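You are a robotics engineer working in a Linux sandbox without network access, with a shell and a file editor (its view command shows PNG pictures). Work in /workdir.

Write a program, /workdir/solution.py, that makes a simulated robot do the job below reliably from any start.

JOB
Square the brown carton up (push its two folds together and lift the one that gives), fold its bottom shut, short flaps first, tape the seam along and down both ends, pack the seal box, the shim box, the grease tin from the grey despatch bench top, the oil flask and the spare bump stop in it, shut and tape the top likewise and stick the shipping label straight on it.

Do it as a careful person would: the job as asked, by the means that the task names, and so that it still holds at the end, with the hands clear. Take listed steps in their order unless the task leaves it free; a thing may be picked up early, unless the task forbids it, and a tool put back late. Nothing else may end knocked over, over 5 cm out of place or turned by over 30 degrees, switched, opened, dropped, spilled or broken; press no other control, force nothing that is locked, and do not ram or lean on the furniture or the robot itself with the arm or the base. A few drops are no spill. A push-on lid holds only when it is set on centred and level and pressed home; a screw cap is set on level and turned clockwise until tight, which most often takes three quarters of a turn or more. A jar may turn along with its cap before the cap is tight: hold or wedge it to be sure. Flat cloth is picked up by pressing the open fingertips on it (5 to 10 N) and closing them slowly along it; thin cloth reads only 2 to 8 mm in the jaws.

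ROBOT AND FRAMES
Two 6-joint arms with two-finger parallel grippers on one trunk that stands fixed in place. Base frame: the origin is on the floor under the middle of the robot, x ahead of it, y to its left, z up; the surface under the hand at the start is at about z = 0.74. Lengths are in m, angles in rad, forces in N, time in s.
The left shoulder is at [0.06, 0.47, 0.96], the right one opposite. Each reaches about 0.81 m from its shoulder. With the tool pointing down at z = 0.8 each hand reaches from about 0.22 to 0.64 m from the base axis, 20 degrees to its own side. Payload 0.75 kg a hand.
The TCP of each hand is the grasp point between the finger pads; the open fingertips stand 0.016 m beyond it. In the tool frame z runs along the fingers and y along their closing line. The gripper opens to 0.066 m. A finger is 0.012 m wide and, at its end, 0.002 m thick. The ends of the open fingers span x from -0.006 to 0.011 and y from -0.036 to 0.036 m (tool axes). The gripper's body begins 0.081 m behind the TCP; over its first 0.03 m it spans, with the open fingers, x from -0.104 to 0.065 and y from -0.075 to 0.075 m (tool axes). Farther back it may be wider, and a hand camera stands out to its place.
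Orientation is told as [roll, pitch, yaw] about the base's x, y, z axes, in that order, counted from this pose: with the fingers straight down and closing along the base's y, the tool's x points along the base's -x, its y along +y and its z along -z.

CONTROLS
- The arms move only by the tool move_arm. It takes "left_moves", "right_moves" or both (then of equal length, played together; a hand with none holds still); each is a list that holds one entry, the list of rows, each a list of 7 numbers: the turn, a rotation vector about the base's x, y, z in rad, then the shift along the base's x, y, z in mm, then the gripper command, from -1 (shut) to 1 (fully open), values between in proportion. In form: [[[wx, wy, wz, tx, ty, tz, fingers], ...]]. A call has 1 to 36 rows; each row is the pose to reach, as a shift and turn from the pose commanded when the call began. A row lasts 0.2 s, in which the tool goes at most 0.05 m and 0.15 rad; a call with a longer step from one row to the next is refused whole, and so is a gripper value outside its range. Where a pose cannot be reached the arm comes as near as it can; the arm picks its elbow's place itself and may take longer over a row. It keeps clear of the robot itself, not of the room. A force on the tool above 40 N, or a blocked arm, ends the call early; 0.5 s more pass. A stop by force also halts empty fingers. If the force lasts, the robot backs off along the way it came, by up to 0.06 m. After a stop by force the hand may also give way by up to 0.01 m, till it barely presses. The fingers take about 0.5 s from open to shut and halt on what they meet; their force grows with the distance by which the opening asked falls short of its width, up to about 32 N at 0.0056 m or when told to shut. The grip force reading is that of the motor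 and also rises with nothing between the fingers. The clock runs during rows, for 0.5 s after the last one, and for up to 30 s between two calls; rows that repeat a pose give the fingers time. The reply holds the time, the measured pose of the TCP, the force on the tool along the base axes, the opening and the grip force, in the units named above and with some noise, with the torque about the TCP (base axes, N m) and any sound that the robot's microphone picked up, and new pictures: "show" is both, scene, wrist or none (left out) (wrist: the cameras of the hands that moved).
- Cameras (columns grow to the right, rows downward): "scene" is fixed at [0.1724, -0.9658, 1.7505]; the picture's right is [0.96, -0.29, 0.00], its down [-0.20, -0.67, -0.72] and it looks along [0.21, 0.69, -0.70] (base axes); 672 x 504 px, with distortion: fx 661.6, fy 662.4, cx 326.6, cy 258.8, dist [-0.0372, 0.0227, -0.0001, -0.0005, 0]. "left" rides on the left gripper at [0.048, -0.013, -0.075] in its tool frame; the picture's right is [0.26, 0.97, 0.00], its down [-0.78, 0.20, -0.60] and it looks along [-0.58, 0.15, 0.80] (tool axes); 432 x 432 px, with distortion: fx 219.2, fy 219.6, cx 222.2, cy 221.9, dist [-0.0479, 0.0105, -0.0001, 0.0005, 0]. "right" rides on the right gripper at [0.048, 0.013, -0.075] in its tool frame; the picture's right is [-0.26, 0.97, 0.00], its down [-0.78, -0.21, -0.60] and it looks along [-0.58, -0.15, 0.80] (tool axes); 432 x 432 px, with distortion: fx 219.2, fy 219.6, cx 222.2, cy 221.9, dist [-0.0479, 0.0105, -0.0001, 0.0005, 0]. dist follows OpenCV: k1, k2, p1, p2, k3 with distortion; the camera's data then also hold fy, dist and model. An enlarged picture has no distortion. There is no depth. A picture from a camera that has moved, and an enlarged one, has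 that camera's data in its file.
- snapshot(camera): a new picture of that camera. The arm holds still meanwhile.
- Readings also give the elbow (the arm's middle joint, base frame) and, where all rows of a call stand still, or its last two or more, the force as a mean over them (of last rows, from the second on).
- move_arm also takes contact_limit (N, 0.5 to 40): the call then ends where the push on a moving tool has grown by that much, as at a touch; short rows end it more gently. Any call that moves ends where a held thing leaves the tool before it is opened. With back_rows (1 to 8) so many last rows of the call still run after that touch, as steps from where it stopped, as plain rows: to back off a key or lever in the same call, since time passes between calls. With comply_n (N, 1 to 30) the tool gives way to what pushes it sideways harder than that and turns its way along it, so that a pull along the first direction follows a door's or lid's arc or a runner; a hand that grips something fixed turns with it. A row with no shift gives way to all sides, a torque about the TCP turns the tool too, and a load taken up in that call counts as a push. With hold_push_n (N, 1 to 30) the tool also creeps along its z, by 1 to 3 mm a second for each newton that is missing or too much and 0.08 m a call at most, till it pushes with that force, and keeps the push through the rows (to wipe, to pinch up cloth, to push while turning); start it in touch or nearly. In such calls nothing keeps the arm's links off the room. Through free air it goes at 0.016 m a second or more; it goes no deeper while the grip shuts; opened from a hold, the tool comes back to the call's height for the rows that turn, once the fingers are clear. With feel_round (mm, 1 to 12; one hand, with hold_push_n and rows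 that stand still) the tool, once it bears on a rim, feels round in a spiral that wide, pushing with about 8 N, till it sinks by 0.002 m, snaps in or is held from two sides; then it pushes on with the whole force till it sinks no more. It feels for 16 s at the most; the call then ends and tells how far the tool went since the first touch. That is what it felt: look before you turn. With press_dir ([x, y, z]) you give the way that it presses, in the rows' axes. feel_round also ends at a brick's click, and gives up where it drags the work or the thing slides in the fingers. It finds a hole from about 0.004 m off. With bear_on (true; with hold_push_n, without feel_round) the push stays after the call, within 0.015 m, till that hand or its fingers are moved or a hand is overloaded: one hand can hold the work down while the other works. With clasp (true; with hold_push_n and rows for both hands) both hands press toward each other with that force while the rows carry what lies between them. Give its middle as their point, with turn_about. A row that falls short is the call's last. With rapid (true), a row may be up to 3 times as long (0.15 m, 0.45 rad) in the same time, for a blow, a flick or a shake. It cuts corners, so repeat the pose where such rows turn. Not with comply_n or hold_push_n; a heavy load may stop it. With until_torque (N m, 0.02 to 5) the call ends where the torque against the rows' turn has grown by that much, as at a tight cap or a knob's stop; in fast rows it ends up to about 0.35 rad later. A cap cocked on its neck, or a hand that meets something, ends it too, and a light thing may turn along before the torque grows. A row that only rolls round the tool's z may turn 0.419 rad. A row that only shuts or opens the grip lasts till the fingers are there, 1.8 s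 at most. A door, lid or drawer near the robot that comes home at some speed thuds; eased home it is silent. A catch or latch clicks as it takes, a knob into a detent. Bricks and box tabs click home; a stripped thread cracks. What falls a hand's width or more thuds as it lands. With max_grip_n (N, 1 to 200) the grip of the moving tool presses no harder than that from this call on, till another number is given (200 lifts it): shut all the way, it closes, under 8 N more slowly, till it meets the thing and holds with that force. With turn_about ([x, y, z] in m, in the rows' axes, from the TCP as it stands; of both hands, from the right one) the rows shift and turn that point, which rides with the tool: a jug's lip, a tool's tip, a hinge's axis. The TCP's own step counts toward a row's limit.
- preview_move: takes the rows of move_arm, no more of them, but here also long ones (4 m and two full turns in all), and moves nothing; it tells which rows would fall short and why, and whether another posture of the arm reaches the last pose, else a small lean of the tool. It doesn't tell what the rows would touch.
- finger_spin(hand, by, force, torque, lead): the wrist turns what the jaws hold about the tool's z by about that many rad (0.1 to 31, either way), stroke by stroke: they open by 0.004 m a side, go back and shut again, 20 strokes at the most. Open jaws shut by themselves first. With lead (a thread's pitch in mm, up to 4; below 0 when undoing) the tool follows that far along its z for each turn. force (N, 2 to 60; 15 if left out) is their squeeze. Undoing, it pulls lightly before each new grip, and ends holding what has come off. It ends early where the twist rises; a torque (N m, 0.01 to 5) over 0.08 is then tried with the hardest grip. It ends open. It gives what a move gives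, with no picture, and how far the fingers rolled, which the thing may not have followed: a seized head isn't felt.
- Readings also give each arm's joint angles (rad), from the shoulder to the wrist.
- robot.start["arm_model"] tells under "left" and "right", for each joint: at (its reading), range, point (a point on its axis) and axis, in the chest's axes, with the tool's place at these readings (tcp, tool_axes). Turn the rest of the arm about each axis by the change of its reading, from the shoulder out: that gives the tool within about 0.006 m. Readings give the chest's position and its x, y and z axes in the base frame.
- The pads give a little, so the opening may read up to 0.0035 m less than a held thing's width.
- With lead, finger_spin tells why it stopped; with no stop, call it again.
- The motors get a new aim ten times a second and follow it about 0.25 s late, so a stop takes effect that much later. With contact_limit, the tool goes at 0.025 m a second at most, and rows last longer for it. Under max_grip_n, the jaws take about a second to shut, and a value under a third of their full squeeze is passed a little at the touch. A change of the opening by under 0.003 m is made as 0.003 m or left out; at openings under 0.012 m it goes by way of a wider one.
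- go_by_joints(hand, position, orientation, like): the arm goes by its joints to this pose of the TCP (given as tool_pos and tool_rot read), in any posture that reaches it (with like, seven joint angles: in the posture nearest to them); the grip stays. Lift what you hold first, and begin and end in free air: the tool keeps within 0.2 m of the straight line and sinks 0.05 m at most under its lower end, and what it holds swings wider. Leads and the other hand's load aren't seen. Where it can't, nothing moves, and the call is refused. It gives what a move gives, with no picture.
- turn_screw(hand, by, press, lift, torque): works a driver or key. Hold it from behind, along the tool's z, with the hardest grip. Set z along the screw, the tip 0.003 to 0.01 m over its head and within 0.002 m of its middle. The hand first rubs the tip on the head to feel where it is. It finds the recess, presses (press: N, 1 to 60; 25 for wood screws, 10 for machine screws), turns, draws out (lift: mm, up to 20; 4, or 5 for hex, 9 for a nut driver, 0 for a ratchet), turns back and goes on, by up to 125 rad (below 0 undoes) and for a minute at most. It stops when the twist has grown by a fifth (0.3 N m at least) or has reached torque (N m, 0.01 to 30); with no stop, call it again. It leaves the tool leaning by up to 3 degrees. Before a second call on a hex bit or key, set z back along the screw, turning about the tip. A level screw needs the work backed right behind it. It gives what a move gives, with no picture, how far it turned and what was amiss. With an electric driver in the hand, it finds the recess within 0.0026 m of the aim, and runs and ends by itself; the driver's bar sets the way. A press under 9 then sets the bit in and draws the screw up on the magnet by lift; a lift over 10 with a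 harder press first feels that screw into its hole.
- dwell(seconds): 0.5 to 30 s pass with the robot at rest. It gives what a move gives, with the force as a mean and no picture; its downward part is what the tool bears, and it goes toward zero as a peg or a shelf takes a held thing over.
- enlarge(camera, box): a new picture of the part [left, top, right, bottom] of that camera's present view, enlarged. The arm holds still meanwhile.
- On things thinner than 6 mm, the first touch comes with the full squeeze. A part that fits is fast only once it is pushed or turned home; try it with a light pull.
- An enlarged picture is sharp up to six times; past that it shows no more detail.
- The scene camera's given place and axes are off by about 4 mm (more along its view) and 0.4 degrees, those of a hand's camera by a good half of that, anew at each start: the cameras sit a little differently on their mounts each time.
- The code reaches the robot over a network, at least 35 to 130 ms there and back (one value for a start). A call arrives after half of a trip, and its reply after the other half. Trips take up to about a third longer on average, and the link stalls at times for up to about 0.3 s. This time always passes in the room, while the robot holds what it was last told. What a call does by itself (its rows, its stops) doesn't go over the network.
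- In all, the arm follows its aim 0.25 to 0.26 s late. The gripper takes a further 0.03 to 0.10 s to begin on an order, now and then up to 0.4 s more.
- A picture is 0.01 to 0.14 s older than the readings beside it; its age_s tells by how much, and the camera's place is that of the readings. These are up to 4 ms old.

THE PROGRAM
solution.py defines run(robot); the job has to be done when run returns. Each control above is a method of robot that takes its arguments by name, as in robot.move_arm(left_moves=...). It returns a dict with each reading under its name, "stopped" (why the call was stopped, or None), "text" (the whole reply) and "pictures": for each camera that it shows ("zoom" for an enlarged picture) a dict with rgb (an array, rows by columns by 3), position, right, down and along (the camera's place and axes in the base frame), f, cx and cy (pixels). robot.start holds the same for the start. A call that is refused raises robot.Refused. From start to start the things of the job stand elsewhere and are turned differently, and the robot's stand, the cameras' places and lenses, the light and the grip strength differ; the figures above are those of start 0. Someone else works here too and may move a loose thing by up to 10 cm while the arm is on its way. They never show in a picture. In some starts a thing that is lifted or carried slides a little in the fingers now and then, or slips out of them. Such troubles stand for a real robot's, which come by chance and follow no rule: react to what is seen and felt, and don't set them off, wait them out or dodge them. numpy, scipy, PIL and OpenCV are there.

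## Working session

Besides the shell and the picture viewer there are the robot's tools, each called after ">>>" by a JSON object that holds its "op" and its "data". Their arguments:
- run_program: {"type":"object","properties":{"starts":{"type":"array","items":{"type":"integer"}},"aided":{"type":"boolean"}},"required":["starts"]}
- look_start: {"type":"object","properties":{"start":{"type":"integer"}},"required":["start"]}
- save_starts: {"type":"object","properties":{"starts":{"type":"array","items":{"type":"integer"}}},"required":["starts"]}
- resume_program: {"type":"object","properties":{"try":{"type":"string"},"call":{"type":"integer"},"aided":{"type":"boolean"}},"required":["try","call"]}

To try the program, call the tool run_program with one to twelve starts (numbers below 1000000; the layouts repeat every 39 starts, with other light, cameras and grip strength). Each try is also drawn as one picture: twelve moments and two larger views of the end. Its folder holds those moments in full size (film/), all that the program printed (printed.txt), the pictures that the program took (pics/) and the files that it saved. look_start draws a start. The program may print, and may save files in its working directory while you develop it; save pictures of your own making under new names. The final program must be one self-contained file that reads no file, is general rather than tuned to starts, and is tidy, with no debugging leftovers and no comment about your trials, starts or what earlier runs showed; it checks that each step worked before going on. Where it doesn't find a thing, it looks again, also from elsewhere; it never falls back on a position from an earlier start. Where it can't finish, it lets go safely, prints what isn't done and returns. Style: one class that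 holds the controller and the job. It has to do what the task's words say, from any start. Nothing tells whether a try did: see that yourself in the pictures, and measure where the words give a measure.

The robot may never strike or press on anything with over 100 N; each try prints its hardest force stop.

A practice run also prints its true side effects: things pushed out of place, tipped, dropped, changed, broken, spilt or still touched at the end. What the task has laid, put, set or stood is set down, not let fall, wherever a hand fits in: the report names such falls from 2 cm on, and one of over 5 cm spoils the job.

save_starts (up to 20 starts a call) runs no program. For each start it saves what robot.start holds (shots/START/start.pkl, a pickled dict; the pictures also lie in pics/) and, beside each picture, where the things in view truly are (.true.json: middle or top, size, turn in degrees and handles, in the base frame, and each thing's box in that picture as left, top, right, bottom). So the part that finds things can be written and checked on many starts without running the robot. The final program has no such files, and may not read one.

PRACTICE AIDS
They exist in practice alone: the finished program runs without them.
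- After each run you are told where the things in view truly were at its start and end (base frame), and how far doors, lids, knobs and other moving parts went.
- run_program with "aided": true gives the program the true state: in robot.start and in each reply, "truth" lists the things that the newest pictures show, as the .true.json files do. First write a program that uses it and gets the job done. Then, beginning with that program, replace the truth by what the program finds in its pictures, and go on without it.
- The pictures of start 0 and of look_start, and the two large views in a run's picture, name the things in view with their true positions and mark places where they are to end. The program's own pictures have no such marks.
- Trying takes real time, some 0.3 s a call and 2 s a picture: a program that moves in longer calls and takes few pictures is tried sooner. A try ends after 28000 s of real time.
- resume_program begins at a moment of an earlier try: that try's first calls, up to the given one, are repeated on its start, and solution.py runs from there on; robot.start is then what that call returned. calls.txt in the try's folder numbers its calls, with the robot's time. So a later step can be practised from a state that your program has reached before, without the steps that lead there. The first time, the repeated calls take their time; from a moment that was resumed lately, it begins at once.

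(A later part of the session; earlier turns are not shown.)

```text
truly, at the start (base frame, m): brown carton middle [0.432, -0.14, 0.742], turned -102.0 degrees; seal box middle [0.352, 0.125, 0.756], turned -97.0 degrees; brown carton inside top [0.389, -0.13, 0.828], turned -102.0 degrees; shim box middle [0.261, 0.073, 0.751], turned -100.0 degrees; grease tin middle [0.316, 0.271, 0.753], turned -26.0 degrees; oil flask middle [0.487, 0.193, 0.755], turned -99.0 degrees; spare bump stop middle [0.459, 0.042, 0.76], turned -67.0 degrees; shipping label middle [0.575, 0.145, 0.815], turned -90.0 degrees; brown carton left bottom flap middle [0.352, -0.086, 0.749], turned to 0.0 degrees (shut 90.0, open 0.0); brown carton front bottom flap middle [0.341, -0.12, 0.742], turned to 0.0 degrees (shut 90.0, open 0.0); brown carton left wall middle [0.44, -0.106, 0.749], turned to 2.0 degrees (shut 90.0, open 0.0); brown carton back bottom flap middle [0.304, -0.286, 0.752], turned to 0.0 degrees (shut 90.0, open 0.0); brown carton back wall middle [0.396, -0.306, 0.752], turned to 178.0 degrees (shut 90.0, open 0.0); brown carton right bottom flap middle [0.3, -0.321, 0.745], turned to -0.0 degrees (shut 90.0, open 0.0); label feeder middle [0.601, 0.145, 0.777], turned -90.0 degrees; brown carton left top flap middle [0.528, -0.125, 0.749], turned to 0.0 degrees (shut 90.0, open 0.0)
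truly, at the end (base frame, m): brown carton middle [0.397, -0.034, 0.792], turned -37.0 degrees; shipping label middle [0.367, -0.072, 0.845], turned -127.0 degrees; brown carton left top flap middle [0.285, -0.057, 0.839], turned to 90.0 degrees (shut 90.0, open 0.0); red tape gun middle [0.465, -0.554, 0.769], turned 6.0 degrees; brown carton left wall middle [0.249, -0.032, 0.792], turned to 88.1 degrees (shut 90.0, open 0.0); brown carton front top flap middle [0.371, -0.069, 0.843], turned to 90.3 degrees (shut 90.0, open 0.0); brown carton back wall middle [0.297, -0.176, 0.792], turned to 91.9 degrees (shut 90.0, open 0.0); brown carton back top flap middle [0.323, -0.142, 0.843], turned to 90.2 degrees (shut 90.0, open 0.0); brown carton right top flap middle [0.409, -0.153, 0.839], turned to 90.0 degrees (shut 90.0, open 0.0); brown carton right wall middle [0.445, -0.178, 0.792], turned to 88.1 degrees (shut 90.0, open 0.0)
truly, parts that move: brown carton left bottom flap turns from 90 (shut) to 0 (open) degrees: 0 at the start, 0 to 146.2 on the way, 89.7 at the end; brown carton front bottom flap turns from 90 (shut) to 0 (open) degrees: 0 at the start, 0 to 90.3 on the way, 90.1 at the end; brown carton left wall turns from 90 (shut) to 0 (open) degrees: 2 at the start, 2 to 135 on the way, 88.1 at the end; brown carton back bottom flap turns from 90 (shut) to 0 (open) degrees: 0 at the start, 0 to 90.4 on the way, 90.1 at the end; brown carton back wall turns from 90 (shut) to 0 (open) degrees: 178 at the start, 45 to 178 on the way, 91.9 at the end; brown carton right bottom flap turns from 90 (shut) to 0 (open) degrees: -0 at the start, -0.1 to 156.4 on the way, 89.7 at the end; brown carton left top flap turns from 90 (shut) to 0 (open) degrees: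 0 at the start, 0 to 146 on the way, 90 at the end; brown carton front top flap turns from 90 (shut) to 0 (open) degrees: 0 at the start, -24.4 to 90.3 on the way, 90.3 at the end
At 836 s: a move was stopped (stopped in row 5 (left hand): the held thing left the tool; the commanded pose is now the measured one).
The carton is packed, taped and labelled.

start 70: the program ran to its end; ended at 319 s after 177 calls; force stops 4, the hardest at 62 N; side effects: none; picture: runs/160_start70/film.png
truly, at the start (base frame, m): seal box middle [0.333, 0.176, 0.756], turned 134.0 degrees; brown carton inside top [0.295, -0.056, 0.828], turned -69.0 degrees; shim box middle [0.325, 0.276, 0.751], turned 116.0 degrees; grease tin middle [0.429, 0.297, 0.753], turned 110.0 degrees; oil flask middle [0.394, 0.41, 0.755], turned 146.0 degrees; spare bump stop middle [0.428, 0.221, 0.76], turned 98.0 degrees; shipping label middle [0.586, 0.221, 0.815], turned -87.0 degrees; brown carton left wall middle [0.325, -0.007, 0.749], turned to 2.0 degrees (shut 90.0, open 0.0); brown carton left top flap middle [0.409, 0.024, 0.749], turned to 0.0 degrees (shut 90.0, open 0.0); brown carton left bottom flap middle [0.24, -0.039, 0.749], turned to 0.0 degrees (shut 90.0, open 0.0); brown carton front top flap middle [0.425, -0.007, 0.742], turned to 0.0 degrees (shut 90.0, open 0.0); brown carton front bottom flap middle [0.249, -0.073, 0.742], turned to 0.0 degrees (shut 90.0, open 0.0); label feeder middle [0.612, 0.222, 0.777], turned -87.0 degrees; brown carton back wall middle [0.397, -0.199, 0.752], turned to 178.0 degrees (shut 90.0, open 0.0); brown carton back top flap middle [0.484, -0.166, 0.752], turned to 0.0 degrees (shut 90.0, open 0.0); brown carton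 back bottom flap middle [0.309, -0.232, 0.752], turned to 0.0 degrees (shut 90.0, open 0.0)
truly, at the end (base frame, m): brown carton middle [0.358, -0.178, 0.743], turned -94.0 degrees; seal box middle [0.507, 0.447, 0.756], turned 179.0 degrees; brown carton inside top [0.314, -0.175, 0.83], turned -94.0 degrees; shim box middle [0.371, 0.352, 0.751], turned -100.0 degrees; grease tin middle [0.43, 0.297, 0.753], turned 110.0 degrees; oil flask middle [0.395, 0.411, 0.755], turned 147.0 degrees; spare bump stop middle [0.428, 0.221, 0.76], turned 98.0 degrees; shipping label middle [0.586, 0.221, 0.815], turned -87.0 degrees; brown carton back bottom flap middle [0.252, -0.34, 0.751], turned to 0.1 degrees (shut 90.0, open 0.0); brown carton back wall middle [0.346, -0.347, 0.751], turned to 178.0 degrees (shut 90.0, open 0.0); red tape gun middle [0.437, -0.518, 0.769], turned -33.0 degrees; brown carton back top flap middle [0.439, -0.354, 0.751], turned to 0.1 degrees (shut 90.0, open 0.0)
truly, parts that move: brown carton left wall turns from 90 (shut) to 0 (open) degrees: 2 at the start, 2 to 2 on the way, 2 at the end; brown carton left top flap turns from 90 (shut) to 0 (open) degrees: 0 at the start, 0 to 0 on the way, 0 at the end; brown carton left bottom flap turns from 90 (shut) to 0 (open) degrees: 0 at the start, 0 to 0 on the way, -0 at the end; brown carton front top flap turns from 90 (shut) to 0 (open) degrees: 0 at the start, 0 to 0 on the way, -0 at the end; brown carton front bottom flap turns from 90 (shut) to 0 (open) degrees: 0 at the start, 0 to 0.2 on the way, 0.2 at the end; brown carton back wall turns from 90 (shut) to 0 (open) degrees: 178 at the start, 178 to 178 on the way, 178 at the end; brown carton back top flap turns from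 90 (shut) to 0 (open) degrees: 0 at the start, 0 to 0.1 on the way, 0.1 at the end; brown carton back bottom flap turns from 90 (shut) to 0 (open) degrees: 0 at the start, 0 to 0.1 on the way, 0.1 at the end
At 146 s: a move was stopped (stopped in row 5 (left hand): the held thing left the tool; the commanded pose is now the measured one).
At 248 s: a move was stopped (stopped in row 3 (right hand): the force on the tool passed its limit at 62 N (the readings are from after the stop); the commanded pose is now the measured one).
At 267 s: a move was stopped (stopped in row 3 (right hand): the force on the tool passed its limit at 46 N (the readings are from after the stop); the commanded pose is now the measured one).
At 286 s: a move was stopped (stopped in row 3 (right hand): the force on the tool passed its limit at 49 N (the readings are from after the stop); the commanded pose is now the measured one).
At 305 s: a move was stopped (stopped in row 3 (right hand): the force on the tool passed its limit at 40 N (the readings are from after the stop); the commanded pose is now the measured one).
Giving up (Trouble('a move was stopped (stopped in row 3 (right hand): the force on the tool passed its limit at 40 N (the readings are from after the stop); the commanded pose is now the measured one)')). Not done: square the carton up; stand it up; fold the bottom's short flaps; shut and tape the bottom; put the tape gun back; turn the carton over; pack the seal box; pack the shim box; pack the grease tin; pack the oil flask; pack the spare bump stop; fold the top's short flaps; shut and tape the top; stick the label on; put the tape gun back

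start 71: the program ran to its end; ended at 1277 s after 714 calls; force stops 0; side effects: none; picture: runs/160_start71/film.png
truly, at the start (base frame, m): brown carton middle [0.451, -0.206, 0.742], turned -79.0 degrees; seal box middle [0.353, 0.086, 0.756], turned -80.0 degrees; brown carton inside top [0.407, -0.214, 0.828], turned -79.0 degrees; shim box middle [0.513, 0.276, 0.751], turned -165.0 degrees; grease tin middle [0.392, 0.269, 0.753], turned -177.0 degrees; oil flask middle [0.45, 0.116, 0.755], turned 132.0 degrees; spare bump stop middle [0.453, -0.011, 0.76], turned 66.0 degrees; shipping label middle [0.626, 0.095, 0.815], turned -86.0 degrees; brown carton left bottom flap middle [0.356, -0.187, 0.749], turned to 0.0 degrees (shut 90.0, open 0.0); brown carton front bottom flap middle [0.359, -0.223, 0.742], turned to 0.0 degrees (shut 90.0, open 0.0); brown carton left wall middle [0.444, -0.171, 0.749], turned to 2.0 degrees (shut 90.0, open 0.0); brown carton left top flap middle [0.533, -0.155, 0.749], turned to 0.0 degrees (shut 90.0, open 0.0); brown carton front top flap middle [0.543, -0.188, 0.742], turned to 0.0 degrees (shut 90.0, open 0.0); brown carton back bottom flap middle [0.39, -0.39, 0.752], turned to 0.0 degrees (shut 90.0, open 0.0); brown carton back wall middle [0.482, -0.373, 0.752], turned to 178.0 degrees (shut 90.0, open 0.0); brown carton right bottom flap middle [0.4, -0.424, 0.745], turned to -0.0 degrees (shut 90.0, open 0.0)
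truly, at the end (base frame, m): brown carton middle [0.429, -0.025, 0.792], turned -39.0 degrees; shipping label middle [0.397, -0.062, 0.845], turned -129.0 degrees; brown carton left top flap middle [0.316, -0.044, 0.839], turned to 90.0 degrees (shut 90.0, open 0.0); brown carton left wall middle [0.282, -0.018, 0.792], turned to 88.1 degrees (shut 90.0, open 0.0); brown carton front top flap middle [0.402, -0.059, 0.843], turned to 90.2 degrees (shut 90.0, open 0.0); red tape gun middle [0.49, -0.613, 0.769], turned -7.0 degrees; brown carton back wall middle [0.324, -0.164, 0.792], turned to 91.9 degrees (shut 90.0, open 0.0); brown carton back top flap middle [0.351, -0.13, 0.843], turned to 90.2 degrees (shut 90.0, open 0.0); brown carton right top flap middle [0.437, -0.145, 0.839], turned to 90.0 degrees (shut 90.0, open 0.0)
truly, parts that move: brown carton left bottom flap turns from 90 (shut) to 0 (open) degrees: 0 at the start, 0 to 146.1 on the way, 89.7 at the end; brown carton front bottom flap turns from 90 (shut) to 0 (open) degrees: 0 at the start, 0 to 90.3 on the way, 90 at the end; brown carton left wall turns from 90 (shut) to 0 (open) degrees: 2 at the start, 2 to 135 on the way, 88.1 at the end; brown carton left top flap turns from 90 (shut) to 0 (open) degrees: 0 at the start, 0 to 146 on the way, 90 at the end; brown carton front top flap turns from 90 (shut) to 0 (open) degrees: 0 at the start, -22.1 to 90.3 on the way, 90.2 at the end; brown carton back bottom flap turns from 90 (shut) to 0 (open) degrees: 0 at the start, 0 to 90.3 on the way, 90.1 at the end; brown carton back wall turns from 90 (shut) to 0 (open) degrees: 178 at the start, 45 to 178 on the way, 91.9 at the end; brown carton right bottom flap turns from 90 (shut) to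 0 (open) degrees: -0 at the start, -0 to 157.9 on the way, 89.7 at the end
The carton is packed, taped and labelled.

start 72: the program ran to its end; ended at 1295 s after 718 calls; force stops 0; side effects: none; picture: runs/160_start72/film.png
truly, at the start (base frame, m): brown carton middle [0.373, -0.206, 0.742], turned -110.0 degrees; seal box middle [0.497, 0.02, 0.756], turned -103.0 degrees; brown carton inside top [0.331, -0.191, 0.828], turned -110.0 degrees; shim box middle [0.266, 0.157, 0.751], turned 147.0 degrees; grease tin middle [0.382, 0.209, 0.753], turned -50.0 degrees; oil flask middle [0.27, 0.033, 0.755], turned 165.0 degrees; spare bump stop middle [0.36, -0.01, 0.76], turned 96.0 degrees; shipping label middle [0.589, 0.066, 0.815], turned -82.0 degrees; brown carton left bottom flap middle [0.3, -0.143, 0.749], turned to 0.0 degrees (shut 90.0, open 0.0); brown carton left wall middle [0.385, -0.173, 0.749], turned to 2.0 degrees (shut 90.0, open 0.0); brown carton left top flap middle [0.47, -0.203, 0.749], turned to 0.0 degrees (shut 90.0, open 0.0); brown carton front top flap middle [0.462, -0.237, 0.742], turned to 0.0 degrees (shut 90.0, open 0.0); brown carton front bottom flap middle [0.285, -0.174, 0.742], turned to 0.0 degrees (shut 90.0, open 0.0); brown carton back wall middle [0.316, -0.366, 0.752], turned to 178.0 degrees (shut 90.0, open 0.0); label feeder middle [0.615, 0.07, 0.777], turned -82.0 degrees; brown carton back top flap middle [0.404, -0.397, 0.752], turned to 0.0 degrees (shut 90.0, open 0.0)
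truly, at the end (base frame, m): brown carton middle [0.417, -0.055, 0.792], turned -39.0 degrees; shipping label middle [0.388, -0.088, 0.845], turned -130.0 degrees; brown carton left top flap middle [0.305, -0.074, 0.839], turned to 90.0 degrees (shut 90.0, open 0.0); brown carton left wall middle [0.27, -0.048, 0.792], turned to 88.0 degrees (shut 90.0, open 0.0); brown carton back top flap middle [0.339, -0.16, 0.843], turned to 90.2 degrees (shut 90.0, open 0.0); brown carton back wall middle [0.312, -0.194, 0.792], turned to 92.0 degrees (shut 90.0, open 0.0); red tape gun middle [0.489, -0.618, 0.769], turned 7.0 degrees; brown carton front top flap middle [0.39, -0.089, 0.843], turned to 90.3 degrees (shut 90.0, open 0.0); brown carton right wall middle [0.459, -0.201, 0.792], turned to 88.0 degrees (shut 90.0, open 0.0)
truly, parts that move: brown carton left bottom flap turns from 90 (shut) to 0 (open) degrees: 0 at the start, 0 to 146.1 on the way, 89.7 at the end; brown carton left wall turns from 90 (shut) to 0 (open) degrees: 2 at the start, 2 to 135 on the way, 88 at the end; brown carton left top flap turns from 90 (shut) to 0 (open) degrees: 0 at the start, 0 to 145.7 on the way, 90 at the end; brown carton front top flap turns from 90 (shut) to 0 (open) degrees: 0 at the start, -22.5 to 90.3 on the way, 90.3 at the end; brown carton front bottom flap turns from 90 (shut) to 0 (open) degrees: 0 at the start, 0 to 90.3 on the way, 90 at the end; brown carton back wall turns from 90 (shut) to 0 (open) degrees: 178 at the start, 45 to 178 on the way, 92 at the end; brown carton back top flap turns from 90 (shut) to 0 (open) degrees: 0 at the start, -18.6 to 90.3 on the way, 90.2 at the end; brown carton right top flap turns from 90 (shut) to 0 (open) degrees: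 -0 at the start, -0 to 143.6 on the way, 90 at the end
The carton is packed, taped and labelled.

start 73: the program ran to its end; ended at 1165 s after 663 calls; force stops 0; side effects: none; picture: runs/160_start73/film.png
truly, at the start (base frame, m): brown carton middle [0.39, -0.21, 0.742], turned -93.0 degrees; seal box middle [0.305, 0.231, 0.756], turned -34.0 degrees; brown carton inside top [0.345, -0.208, 0.828], turned -93.0 degrees; shim box middle [0.258, -0.004, 0.751], turned 81.0 degrees; grease tin middle [0.38, 0.035, 0.753], turned -80.0 degrees; oil flask middle [0.38, 0.126, 0.755], turned -40.0 degrees; spare bump stop middle [0.459, 0.233, 0.76], turned 165.0 degrees; shipping label middle [0.575, 0.095, 0.815], turned -90.0 degrees; brown carton back wall middle [0.381, -0.38, 0.752], turned to 178.0 degrees (shut 90.0, open 0.0); brown carton back top flap middle [0.475, -0.385, 0.752], turned to 0.0 degrees (shut 90.0, open 0.0); brown carton right wall middle [0.379, -0.415, 0.745], turned to 2.0 degrees (shut 90.0, open 0.0); brown carton front top flap middle [0.484, -0.215, 0.742], turned to 0.0 degrees (shut 90.0, open 0.0); brown carton left wall middle [0.392, -0.175, 0.749], turned to 2.0 degrees (shut 90.0, open 0.0); brown carton right top flap middle [0.469, -0.42, 0.745], turned to -0.0 degrees (shut 90.0, open 0.0); brown carton back bottom flap middle [0.287, -0.375, 0.752], turned to 0.0 degrees (shut 90.0, open 0.0); brown carton left top flap middle [0.481, -0.18, 0.749], turned to 0.0 degrees (shut 90.0, open 0.0)
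truly, at the end (base frame, m): brown carton middle [0.404, -0.024, 0.792], turned -28.0 degrees; shipping label middle [0.382, -0.066, 0.845], turned -117.0 degrees; brown carton left top flap middle [0.296, -0.063, 0.839], turned to 90.0 degrees (shut 90.0, open 0.0); red tape gun middle [0.449, -0.602, 0.769], turned 8.0 degrees; brown carton left wall middle [0.257, -0.044, 0.792], turned to 88.1 degrees (shut 90.0, open 0.0); brown carton front top flap middle [0.383, -0.062, 0.843], turned to 90.3 degrees (shut 90.0, open 0.0); brown carton back wall middle [0.326, -0.179, 0.792], turned to 91.9 degrees (shut 90.0, open 0.0); brown carton back top flap middle [0.346, -0.141, 0.843], turned to 90.2 degrees (shut 90.0, open 0.0); brown carton left bottom flap middle [0.296, -0.063, 0.745], turned to 89.7 degrees (shut 90.0, open 0.0)
truly, parts that move: brown carton back wall turns from 90 (shut) to 0 (open) degrees: 178 at the start, 45 to 178 on the way, 91.9 at the end; brown carton back top flap turns from 90 (shut) to 0 (open) degrees: 0 at the start, -18.8 to 90.3 on the way, 90.2 at the end; brown carton right wall turns from 90 (shut) to 0 (open) degrees: 2 at the start, 2 to 135 on the way, 88.1 at the end; brown carton front top flap turns from 90 (shut) to 0 (open) degrees: 0 at the start, -25.2 to 90.3 on the way, 90.3 at the end; brown carton left wall turns from 90 (shut) to 0 (open) degrees: 2 at the start, 2 to 135 on the way, 88.1 at the end; brown carton right top flap turns from 90 (shut) to 0 (open) degrees: -0 at the start, -0 to 143.6 on the way, 90 at the end; brown carton back bottom flap turns from 90 (shut) to 0 (open) degrees: 0 at the start, 0 to 90.4 on the way, 90 at the end; brown carton left top flap turns from 90 (shut) to 0 (open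) degrees: 0 at the start, 0 to 145.9 on the way, 90 at the end
The carton is packed, taped and labelled.

start 74: the program ran to its end; ended at 1558 s after 934 calls; force stops 0; side effects: none; picture: runs/160_start74/film.png
truly, at the start (base frame, m): seal box middle [0.324, 0.211, 0.756], turned 153.0 degrees; brown carton inside top [0.445, -0.192, 0.828], turned -105.0 degrees; shim box middle [0.293, 0.021, 0.751], turned -6.0 degrees; grease tin middle [0.393, 0.012, 0.753], turned -51.0 degrees; oil flask middle [0.429, 0.137, 0.755], turned 72.0 degrees; spare bump stop middle [0.492, 0.036, 0.76], turned -121.0 degrees; shipping label middle [0.613, 0.124, 0.815], turned -102.0 degrees; brown carton left bottom flap middle [0.411, -0.146, 0.749], turned to 0.0 degrees (shut 90.0, open 0.0); brown carton front bottom flap middle [0.398, -0.179, 0.742], turned to 0.0 degrees (shut 90.0, open 0.0); brown carton back bottom flap middle [0.353, -0.343, 0.752], turned to 0.0 degrees (shut 90.0, open 0.0); brown carton left wall middle [0.497, -0.17, 0.749], turned to 2.0 degrees (shut 90.0, open 0.0); label feeder middle [0.639, 0.118, 0.777], turned -102.0 degrees; brown carton right bottom flap middle [0.347, -0.378, 0.745], turned to -0.0 degrees (shut 90.0, open 0.0); brown carton back wall middle [0.443, -0.367, 0.752], turned to 178.0 degrees (shut 90.0, open 0.0); brown carton left top flap middle [0.584, -0.193, 0.749], turned to 0.0 degrees (shut 90.0, open 0.0); brown carton right wall middle [0.434, -0.401, 0.745], turned to 2.0 degrees (shut 90.0, open 0.0)
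truly, at the end (base frame, m): brown carton middle [0.39, -0.015, 0.792], turned -28.0 degrees; shipping label middle [0.367, -0.055, 0.845], turned -117.0 degrees; red tape gun middle [0.305, -0.704, 0.767], turned 108.0 degrees; brown carton left top flap middle [0.283, -0.055, 0.839], turned to 90.0 degrees (shut 90.0, open 0.0); brown carton front top flap middle [0.37, -0.053, 0.843], turned to 90.3 degrees (shut 90.0, open 0.0); brown carton left wall middle [0.244, -0.036, 0.792], turned to 88.0 degrees (shut 90.0, open 0.0); brown carton back wall middle [0.314, -0.171, 0.792], turned to 92.0 degrees (shut 90.0, open 0.0); brown carton back top flap middle [0.334, -0.133, 0.843], turned to 90.2 degrees (shut 90.0, open 0.0); brown carton right top flap middle [0.421, -0.131, 0.839], turned to 90.0 degrees (shut 90.0, open 0.0)
truly, parts that move: brown carton left bottom flap turns from 90 (shut) to 0 (open) degrees: 0 at the start, 0 to 146.3 on the way, 89.7 at the end; brown carton front bottom flap turns from 90 (shut) to 0 (open) degrees: 0 at the start, 0 to 90.3 on the way, 90.1 at the end; brown carton back bottom flap turns from 90 (shut) to 0 (open) degrees: 0 at the start, 0 to 90.4 on the way, 90 at the end; brown carton left wall turns from 90 (shut) to 0 (open) degrees: 2 at the start, 2 to 135 on the way, 88 at the end; brown carton right bottom flap turns from 90 (shut) to 0 (open) degrees: -0 at the start, -0 to 156.1 on the way, 89.7 at the end; brown carton back wall turns from 90 (shut) to 0 (open) degrees: 178 at the start, 45 to 178 on the way, 92 at the end; brown carton left top flap turns from 90 (shut) to 0 (open) degrees: 0 at the start, 0 to 145.8 on the way, 90 at the end; brown carton right wall turns from 90 (shut) to 0 (open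) degrees: 2 at the start, 2 to 135 on the way, 88 at the end
At 1078 s: a move was stopped (stopped in row 23 (right hand): the held thing left the tool; the commanded pose is now the measured one).
At 1285 s: the tape gun was not found.
At 1372 s: the tape gun was not found.
At 1459 s: the tape gun was not found.
At 1547 s: the tape gun was not found.
Giving up (Missing('the tape gun was not found')). Not done: put the tape gun back

start 75: the program ran to its end; ended at 1350 s after 720 calls; force stops 0; side effects: none; picture: runs/160_start75/film.png
truly, at the start (base frame, m): brown carton middle [0.42, -0.065, 0.742], turned -90.0 degrees; seal box middle [0.56, 0.3, 0.756], turned 9.0 degrees; brown carton inside top [0.375, -0.065, 0.828], turned -90.0 degrees; shim box middle [0.448, 0.288, 0.751], turned 90.0 degrees; grease tin middle [0.378, 0.113, 0.753], turned -120.0 degrees; oil flask middle [0.39, 0.243, 0.755], turned -93.0 degrees; spare bump stop middle [0.459, 0.095, 0.76], turned 121.0 degrees; shipping label middle [0.575, 0.195, 0.815], turned -90.0 degrees; brown carton front bottom flap middle [0.326, -0.065, 0.742], turned to 0.0 degrees (shut 90.0, open 0.0); brown carton left bottom flap middle [0.33, -0.03, 0.749], turned to 0.0 degrees (shut 90.0, open 0.0); brown carton left wall middle [0.42, -0.03, 0.749], turned to 2.0 degrees (shut 90.0, open 0.0); brown carton back bottom flap middle [0.326, -0.235, 0.752], turned to 0.0 degrees (shut 90.0, open 0.0); brown carton back wall middle [0.42, -0.235, 0.752], turned to 178.0 degrees (shut 90.0, open 0.0); brown carton right bottom flap middle [0.33, -0.27, 0.745], turned to -0.0 degrees (shut 90.0, open 0.0); brown carton left top flap middle [0.51, -0.03, 0.749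], turned to 0.0 degrees (shut 90.0, open 0.0); brown carton right wall middle [0.42, -0.27, 0.745], turned to 2.0 degrees (shut 90.0, open 0.0)
truly, at the end (base frame, m): brown carton middle [0.415, -0.039, 0.792], turned -37.0 degrees; shipping label middle [0.384, -0.076, 0.845], turned -127.0 degrees; red tape gun middle [0.455, -0.505, 0.769], turned 8.0 degrees; brown carton left top flap middle [0.303, -0.062, 0.839], turned to 90.0 degrees (shut 90.0, open 0.0); brown carton left wall middle [0.268, -0.037, 0.792], turned to 88.0 degrees (shut 90.0, open 0.0); brown carton back wall middle [0.316, -0.181, 0.792], turned to 92.0 degrees (shut 90.0, open 0.0); brown carton front top flap middle [0.389, -0.073, 0.843], turned to 90.3 degrees (shut 90.0, open 0.0); brown carton back top flap middle [0.341, -0.146, 0.843], turned to 90.2 degrees (shut 90.0, open 0.0); brown carton right top flap middle [0.428, -0.158, 0.839], turned to 90.0 degrees (shut 90.0, open 0.0); brown carton right wall middle [0.463, -0.183, 0.792], turned to 88.0 degrees (shut 90.0, open 0.0)
truly, parts that move: brown carton front bottom flap turns from 90 (shut) to 0 (open) degrees: 0 at the start, -0.1 to 90.3 on the way, 90 at the end; brown carton left bottom flap turns from 90 (shut) to 0 (open) degrees: 0 at the start, 0 to 146.2 on the way, 89.7 at the end; brown carton left wall turns from 90 (shut) to 0 (open) degrees: 2 at the start, 2 to 135 on the way, 88 at the end; brown carton back bottom flap turns from 90 (shut) to 0 (open) degrees: 0 at the start, 0 to 90.4 on the way, 90.1 at the end; brown carton back wall turns from 90 (shut) to 0 (open) degrees: 178 at the start, 45 to 178 on the way, 92 at the end; brown carton right bottom flap turns from 90 (shut) to 0 (open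) degrees: -0 at the start, -0 to 155.5 on the way, 89.8 at the end; brown carton left top flap turns from 90 (shut) to 0 (open) degrees: 0 at the start, -0.1 to 145.5 on the way, 90 at the end; brown carton right wall turns from 90 (shut) to 0 (open) degrees: 2 at the start, 2 to 135 on the way, 88 at the end
The carton is packed, taped and labelled.

start 76: the program ran to its end; ended at 1267 s after 670 calls; force stops 0; side effects: none; picture: runs/160_start76/film.png
truly, at the start (base frame, m): brown carton middle [0.428, -0.161, 0.742], turned -87.0 degrees; seal box middle [0.269, 0.256, 0.756], turned -140.0 degrees; brown carton inside top [0.383, -0.164, 0.828], turned -87.0 degrees; shim box middle [0.277, 0.002, 0.751], turned 36.0 degrees; grease tin middle [0.431, 0.175, 0.753], turned -20.0 degrees; oil flask middle [0.289, 0.1, 0.755], turned 45.0 degrees; spare bump stop middle [0.406, 0.021, 0.76], turned 94.0 degrees; shipping label middle [0.537, 0.076, 0.815], turned -107.0 degrees; brown carton back wall middle [0.436, -0.331, 0.752], turned to 178.0 degrees (shut 90.0, open 0.0); brown carton back bottom flap middle [0.342, -0.336, 0.752], turned to 0.0 degrees (shut 90.0, open 0.0); brown carton left wall middle [0.426, -0.126, 0.749], turned to 2.0 degrees (shut 90.0, open 0.0); brown carton front bottom flap middle [0.334, -0.166, 0.742], turned to 0.0 degrees (shut 90.0, open 0.0); brown carton back top flap middle [0.53, -0.326, 0.752], turned to 0.0 degrees (shut 90.0, open 0.0); brown carton left bottom flap middle [0.336, -0.131, 0.749], turned to 0.0 degrees (shut 90.0, open 0.0); brown carton right bottom flap middle [0.348, -0.371, 0.745], turned to -0.0 degrees (shut 90.0, open 0.0); brown carton front top flap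 middle [0.521, -0.157, 0.742], turned to 0.0 degrees (shut 90.0, open 0.0)
truly, at the end (base frame, m): brown carton middle [0.405, -0.018, 0.792], turned -36.0 degrees; shipping label middle [0.376, -0.056, 0.845], turned -126.0 degrees; brown carton left top flap middle [0.293, -0.043, 0.839], turned to 90.0 degrees (shut 90.0, open 0.0); brown carton left wall middle [0.257, -0.019, 0.792], turned to 88.1 degrees (shut 90.0, open 0.0); brown carton front top flap middle [0.379, -0.053, 0.843], turned to 90.3 degrees (shut 90.0, open 0.0); red tape gun middle [0.501, -0.589, 0.769], turned 7.0 degrees; brown carton back wall middle [0.307, -0.162, 0.792], turned to 91.9 degrees (shut 90.0, open 0.0); brown carton back top flap middle [0.333, -0.127, 0.843], turned to 90.2 degrees (shut 90.0, open 0.0); brown carton right top flap middle [0.419, -0.137, 0.839], turned to 90.0 degrees (shut 90.0, open 0.0)
truly, parts that move: brown carton back wall turns from 90 (shut) to 0 (open) degrees: 178 at the start, 45 to 178 on the way, 91.9 at the end; brown carton back bottom flap turns from 90 (shut) to 0 (open) degrees: 0 at the start, 0 to 90.4 on the way, 90.1 at the end; brown carton left wall turns from 90 (shut) to 0 (open) degrees: 2 at the start, 2 to 135 on the way, 88.1 at the end; brown carton front bottom flap turns from 90 (shut) to 0 (open) degrees: 0 at the start, 0 to 90.3 on the way, 90.1 at the end; brown carton back top flap turns from 90 (shut) to 0 (open) degrees: 0 at the start, -18 to 90.3 on the way, 90.2 at the end; brown carton left bottom flap turns from 90 (shut) to 0 (open) degrees: 0 at the start, 0 to 145.8 on the way, 89.7 at the end; brown carton right bottom flap turns from 90 (shut) to 0 (open) degrees: -0 at the start, -0 to 156.7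 on the way, 89.7 at the end; brown carton front top flap turns from 90 (shut) to 0 (open) degrees: 0 at the start, -24.2 to 90.3 on the way, 90.3 at the end
The carton is packed, taped and labelled.

start 77: the program ran to its end; ended at 1268 s after 670 calls; force stops 0; side effects: none; picture: runs/160_start77/film.png
truly, at the start (base frame, m): brown carton middle [0.384, -0.132, 0.742], turned -67.0 degrees; seal box middle [0.294, 0.268, 0.756], turned 74.0 degrees; brown carton inside top [0.343, -0.149, 0.828], turned -67.0 degrees; shim box middle [0.502, 0.077, 0.751], turned 106.0 degrees; grease tin middle [0.509, 0.193, 0.753], turned 5.0 degrees; oil flask middle [0.364, 0.111, 0.755], turned 80.0 degrees; spare bump stop middle [0.457, 0.316, 0.76], turned 107.0 degrees; shipping label middle [0.622, 0.087, 0.815], turned -54.0 degrees; brown carton left bottom flap middle [0.287, -0.135, 0.749], turned to 0.0 degrees (shut 90.0, open 0.0); brown carton left wall middle [0.37, -0.1, 0.749], turned to 2.0 degrees (shut 90.0, open 0.0); brown carton front bottom flap middle [0.297, -0.168, 0.742], turned to 0.0 degrees (shut 90.0, open 0.0); brown carton left top flap middle [0.453, -0.065, 0.749], turned to 0.0 degrees (shut 90.0, open 0.0); brown carton front top flap middle [0.47, -0.096, 0.742], turned to 0.0 degrees (shut 90.0, open 0.0); brown carton back bottom flap middle [0.363, -0.325, 0.752], turned to 0.0 degrees (shut 90.0, open 0.0); brown carton back wall middle [0.45, -0.289, 0.752], turned to 178.0 degrees (shut 90.0, open 0.0); brown carton right bottom flap middle [0.38, -0.356, 0.745], turned to -0.0 degrees (shut 90.0, open 0.0)
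truly, at the end (base frame, m): brown carton middle [0.412, -0.07, 0.792], turned -32.0 degrees; shipping label middle [0.39, -0.111, 0.845], turned -122.0 degrees; brown carton back top flap middle [0.347, -0.183, 0.843], turned to 90.2 degrees (shut 90.0, open 0.0); brown carton back wall middle [0.324, -0.219, 0.792], turned to 91.9 degrees (shut 90.0, open 0.0); red tape gun middle [0.477, -0.594, 0.769], turned 28.0 degrees; brown carton left top flap middle [0.302, -0.101, 0.839], turned to 90.0 degrees (shut 90.0, open 0.0); brown carton left wall middle [0.265, -0.079, 0.792], turned to 88.1 degrees (shut 90.0, open 0.0); brown carton front top flap middle [0.389, -0.106, 0.843], turned to 90.2 degrees (shut 90.0, open 0.0)
truly, parts that move: brown carton left bottom flap turns from 90 (shut) to 0 (open) degrees: 0 at the start, 0 to 146.5 on the way, 89.7 at the end; brown carton left wall turns from 90 (shut) to 0 (open) degrees: 2 at the start, 2 to 135 on the way, 88.1 at the end; brown carton front bottom flap turns from 90 (shut) to 0 (open) degrees: 0 at the start, 0 to 90.3 on the way, 90.1 at the end; brown carton left top flap turns from 90 (shut) to 0 (open) degrees: 0 at the start, 0 to 145.8 on the way, 90 at the end; brown carton front top flap turns from 90 (shut) to 0 (open) degrees: 0 at the start, -23.9 to 90.3 on the way, 90.2 at the end; brown carton back bottom flap turns from 90 (shut) to 0 (open) degrees: 0 at the start, 0 to 90.4 on the way, 90.1 at the end; brown carton back wall turns from 90 (shut) to 0 (open) degrees: 178 at the start, 45 to 178 on the way, 91.9 at the end; brown carton right bottom flap turns from 90 (shut) to 0 (open) degrees: -0 at the start, -0.1 to 155.8 on the way, 89.7 at the end
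The carton is packed, taped and labelled.
```

```bash
cd /workdir; sed -n 118,150p runs/160_start70/calls.txt | tr '\n' ';'; ls runs/160_start70/pics | grep png | tail -32 | tr '\n' ' '; ls runs/160_start70/film; grep -n "def squaring" -B1 -A22 src/a_poses.py; grep -n "def at_right_fold" -A10 src/a_poses.py; grep -n "def sweep" -A22 src/a_poses.py
```

```text
118 210.9 s move_arm;119 212.6 s move_arm;120 214.8 s move_arm;121 217.4 s move_arm;122 218.6 s dwell;123 218.7 s snapshot;124 219.8 s dwell;125 219.9 s snapshot;126 220.1 s snapshot;127 223.5 s move_arm;128 224.8 s move_arm;129 226.5 s move_arm;130 229.7 s move_arm;131 231.9 s move_arm;132 233.3 s move_arm;133 235.3 s move_arm;134 238.2 s move_arm;135 239.3 s dwell;136 239.4 s snapshot;137 240.6 s dwell;138 240.7 s snapshot;139 240.8 s snapshot;140 246.7 s move_arm;141 247.9 s move_arm;142 250.2 s move_arm;143 252.4 s move_arm;144 257.4 s move_arm;145 258.5 s dwell;146 258.6 s snapshot;147 259.8 s dwell;148 259.9 s snapshot;149 260.0 s snapshot;150 265.8 s move_arm;065_left.png 069_left.png 073_left.png 076_left.png 082_left.png 087_left.png 090_left.png 095_left.png 104_left.png 106_right.png 107_scene.png 110_left.png 114_left.png 117_left.png 122_left.png 125_left.png 129_left.png 149_left.png 151_right.png 152_scene.png 163_left.png 165_right.png 166_scene.png 174_left.png 176_right.png 177_scene.png 185_left.png 187_right.png 188_scene.png 196_left.png 198_right.png 199_scene.png 00_0s.png
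01_24s.png
02_39s.png
03_63s.png
04_87s.png
05_125s.png
06_150s.png
07_186s.png
08_219s.png
09_257s.png
10_279s.png
11_319s.png
215-
216:def squaring(fold, slide):
217-    poses = [("left", at_left_fold(fold, -0.01, 0, dip * DEG)) for dip in (51, 62)]
218-    poses += [("right", at_right_fold(fold, 0, 0.012)), ("right", hooked(fold, 20 * DEG, -0.02))]
219-    points = [carton_points(lying(fold, corner), corner) for corner in np.array([2, 80]) * DEG]
220-    return joined(sweep(poses, points), overbending(fold @ pose(slide * X)))
221-
222-
223-def taping(place):
224-    poses, held, low = [], gun_grasp(GUN_LEAN), at_height(place, ON_END)
225-    for carton in (low, at_height(place, ON_FLAPS)):
226-        poses += [(hand, round_flap(hand, carton)) for hand in SIDE]
227-        poses += [(hand, on_long_flap(hand, carton, degrees)) for hand in SIDE for degrees in (0, 55, 90)]
228-        poses += [("left", beside_seam(carton, 0)), ("right", gun_frame(carton, 0.14, 0, 90) @ held)]
229-        poses += [("right", gun_frame(carton, x, z, dip) @ held)
230-                  for x, z, dip in ((0.14, 0.1, 90), (-0.145, 0.06, 35), (-0.14, 0, 35), (-0.16, 0, 56))]
231-    gun = [apply(gun_frame(low, x, 0, dip), GUN_BALLS[:, :3] + [0.02, 0.04, 0]) for x, dip in ((0.14, 90), (-0.16, 56))]
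232-    return sweep(poses, np.concatenate([carton_points(low, flaps=np.r_[OPEN, SHUT]), *gun]))
233-
234-
235-def packing(place):
236-    low, high = at_height(place, ON_END), at_height(place, ON_FLAPS)
237-    poses = [("left", frame) for name in SLOTS for frame in into_slot(low, name)[3::4]]
238-    poses += [(hand, frame) for hand in SIDE for carton in (low, high)
9:def at_right_fold(fold, corner, gap, lift=0.0):
10-    """The right fingertips against the right fold, which has risen with the walls."""
11-    spot = [LENGTH + WIDTH * np.cos(corner) + gap + 0.005, 0, WIDTH * np.sin(corner) + lift + 0.0015]
12-    return fold @ tip_pose(spot, slope(-X, 74 * DEG), -Z)
13-
14-
15-def hooked(fold, corner, push=0.0, lift=0.0):
16-    """The right hand with one finger on either side of the risen fold."""
17-    dip = 68 * DEG
18-    x = LENGTH + WIDTH * np.cos(corner) - 0.066 / np.sin(dip) - push
19-    spot = np.array([x, 0, 2 * CARD + WIDTH * np.sin(corner) + lift])
189:def sweep(poses, points):
190-    """Middles and radii of balls that cover these hand poses and carton points, and the arms' least margin."""
191-    middles, radii, least = [np.reshape(points, (-1, 3))], [np.zeros(np.size(points) // 3)], np.inf
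192-    for hand, frame in poses:
193-        joints, margin = joints_for(hand, frame)
194-        balls = arm_balls(hand, joints)
195-        middles, radii, least = middles + [balls[0]], radii + [balls[1]], min(least, margin)
196-    return np.concatenate(middles), np.concatenate(radii), least
197-
198-
199-def clasps(frame, spot, tilt):
200-    return [(hand, at_end_wall(hand, frame, spot, tilt * DEG, 0.025, -1)) for hand in SIDE]
201-
202-
203-def joined(*needs):
204-    middles, radii, margins = zip(*needs)
205-    return np.concatenate(middles), np.concatenate(radii), min(margins)
206-
207-
208-def overbending(fold):
209-    """The room for pushing the walls over, in which the carton drifts a little, and for clasping it afterwards."""
210-    fold = fold @ pose([-0.016, 0.007, 0])
211-    poses = [("left", at_left_fold(fold, 0.016, 0, 51 * DEG)), ("right", hooked(fold, 135 * DEG, -0.02))]
```

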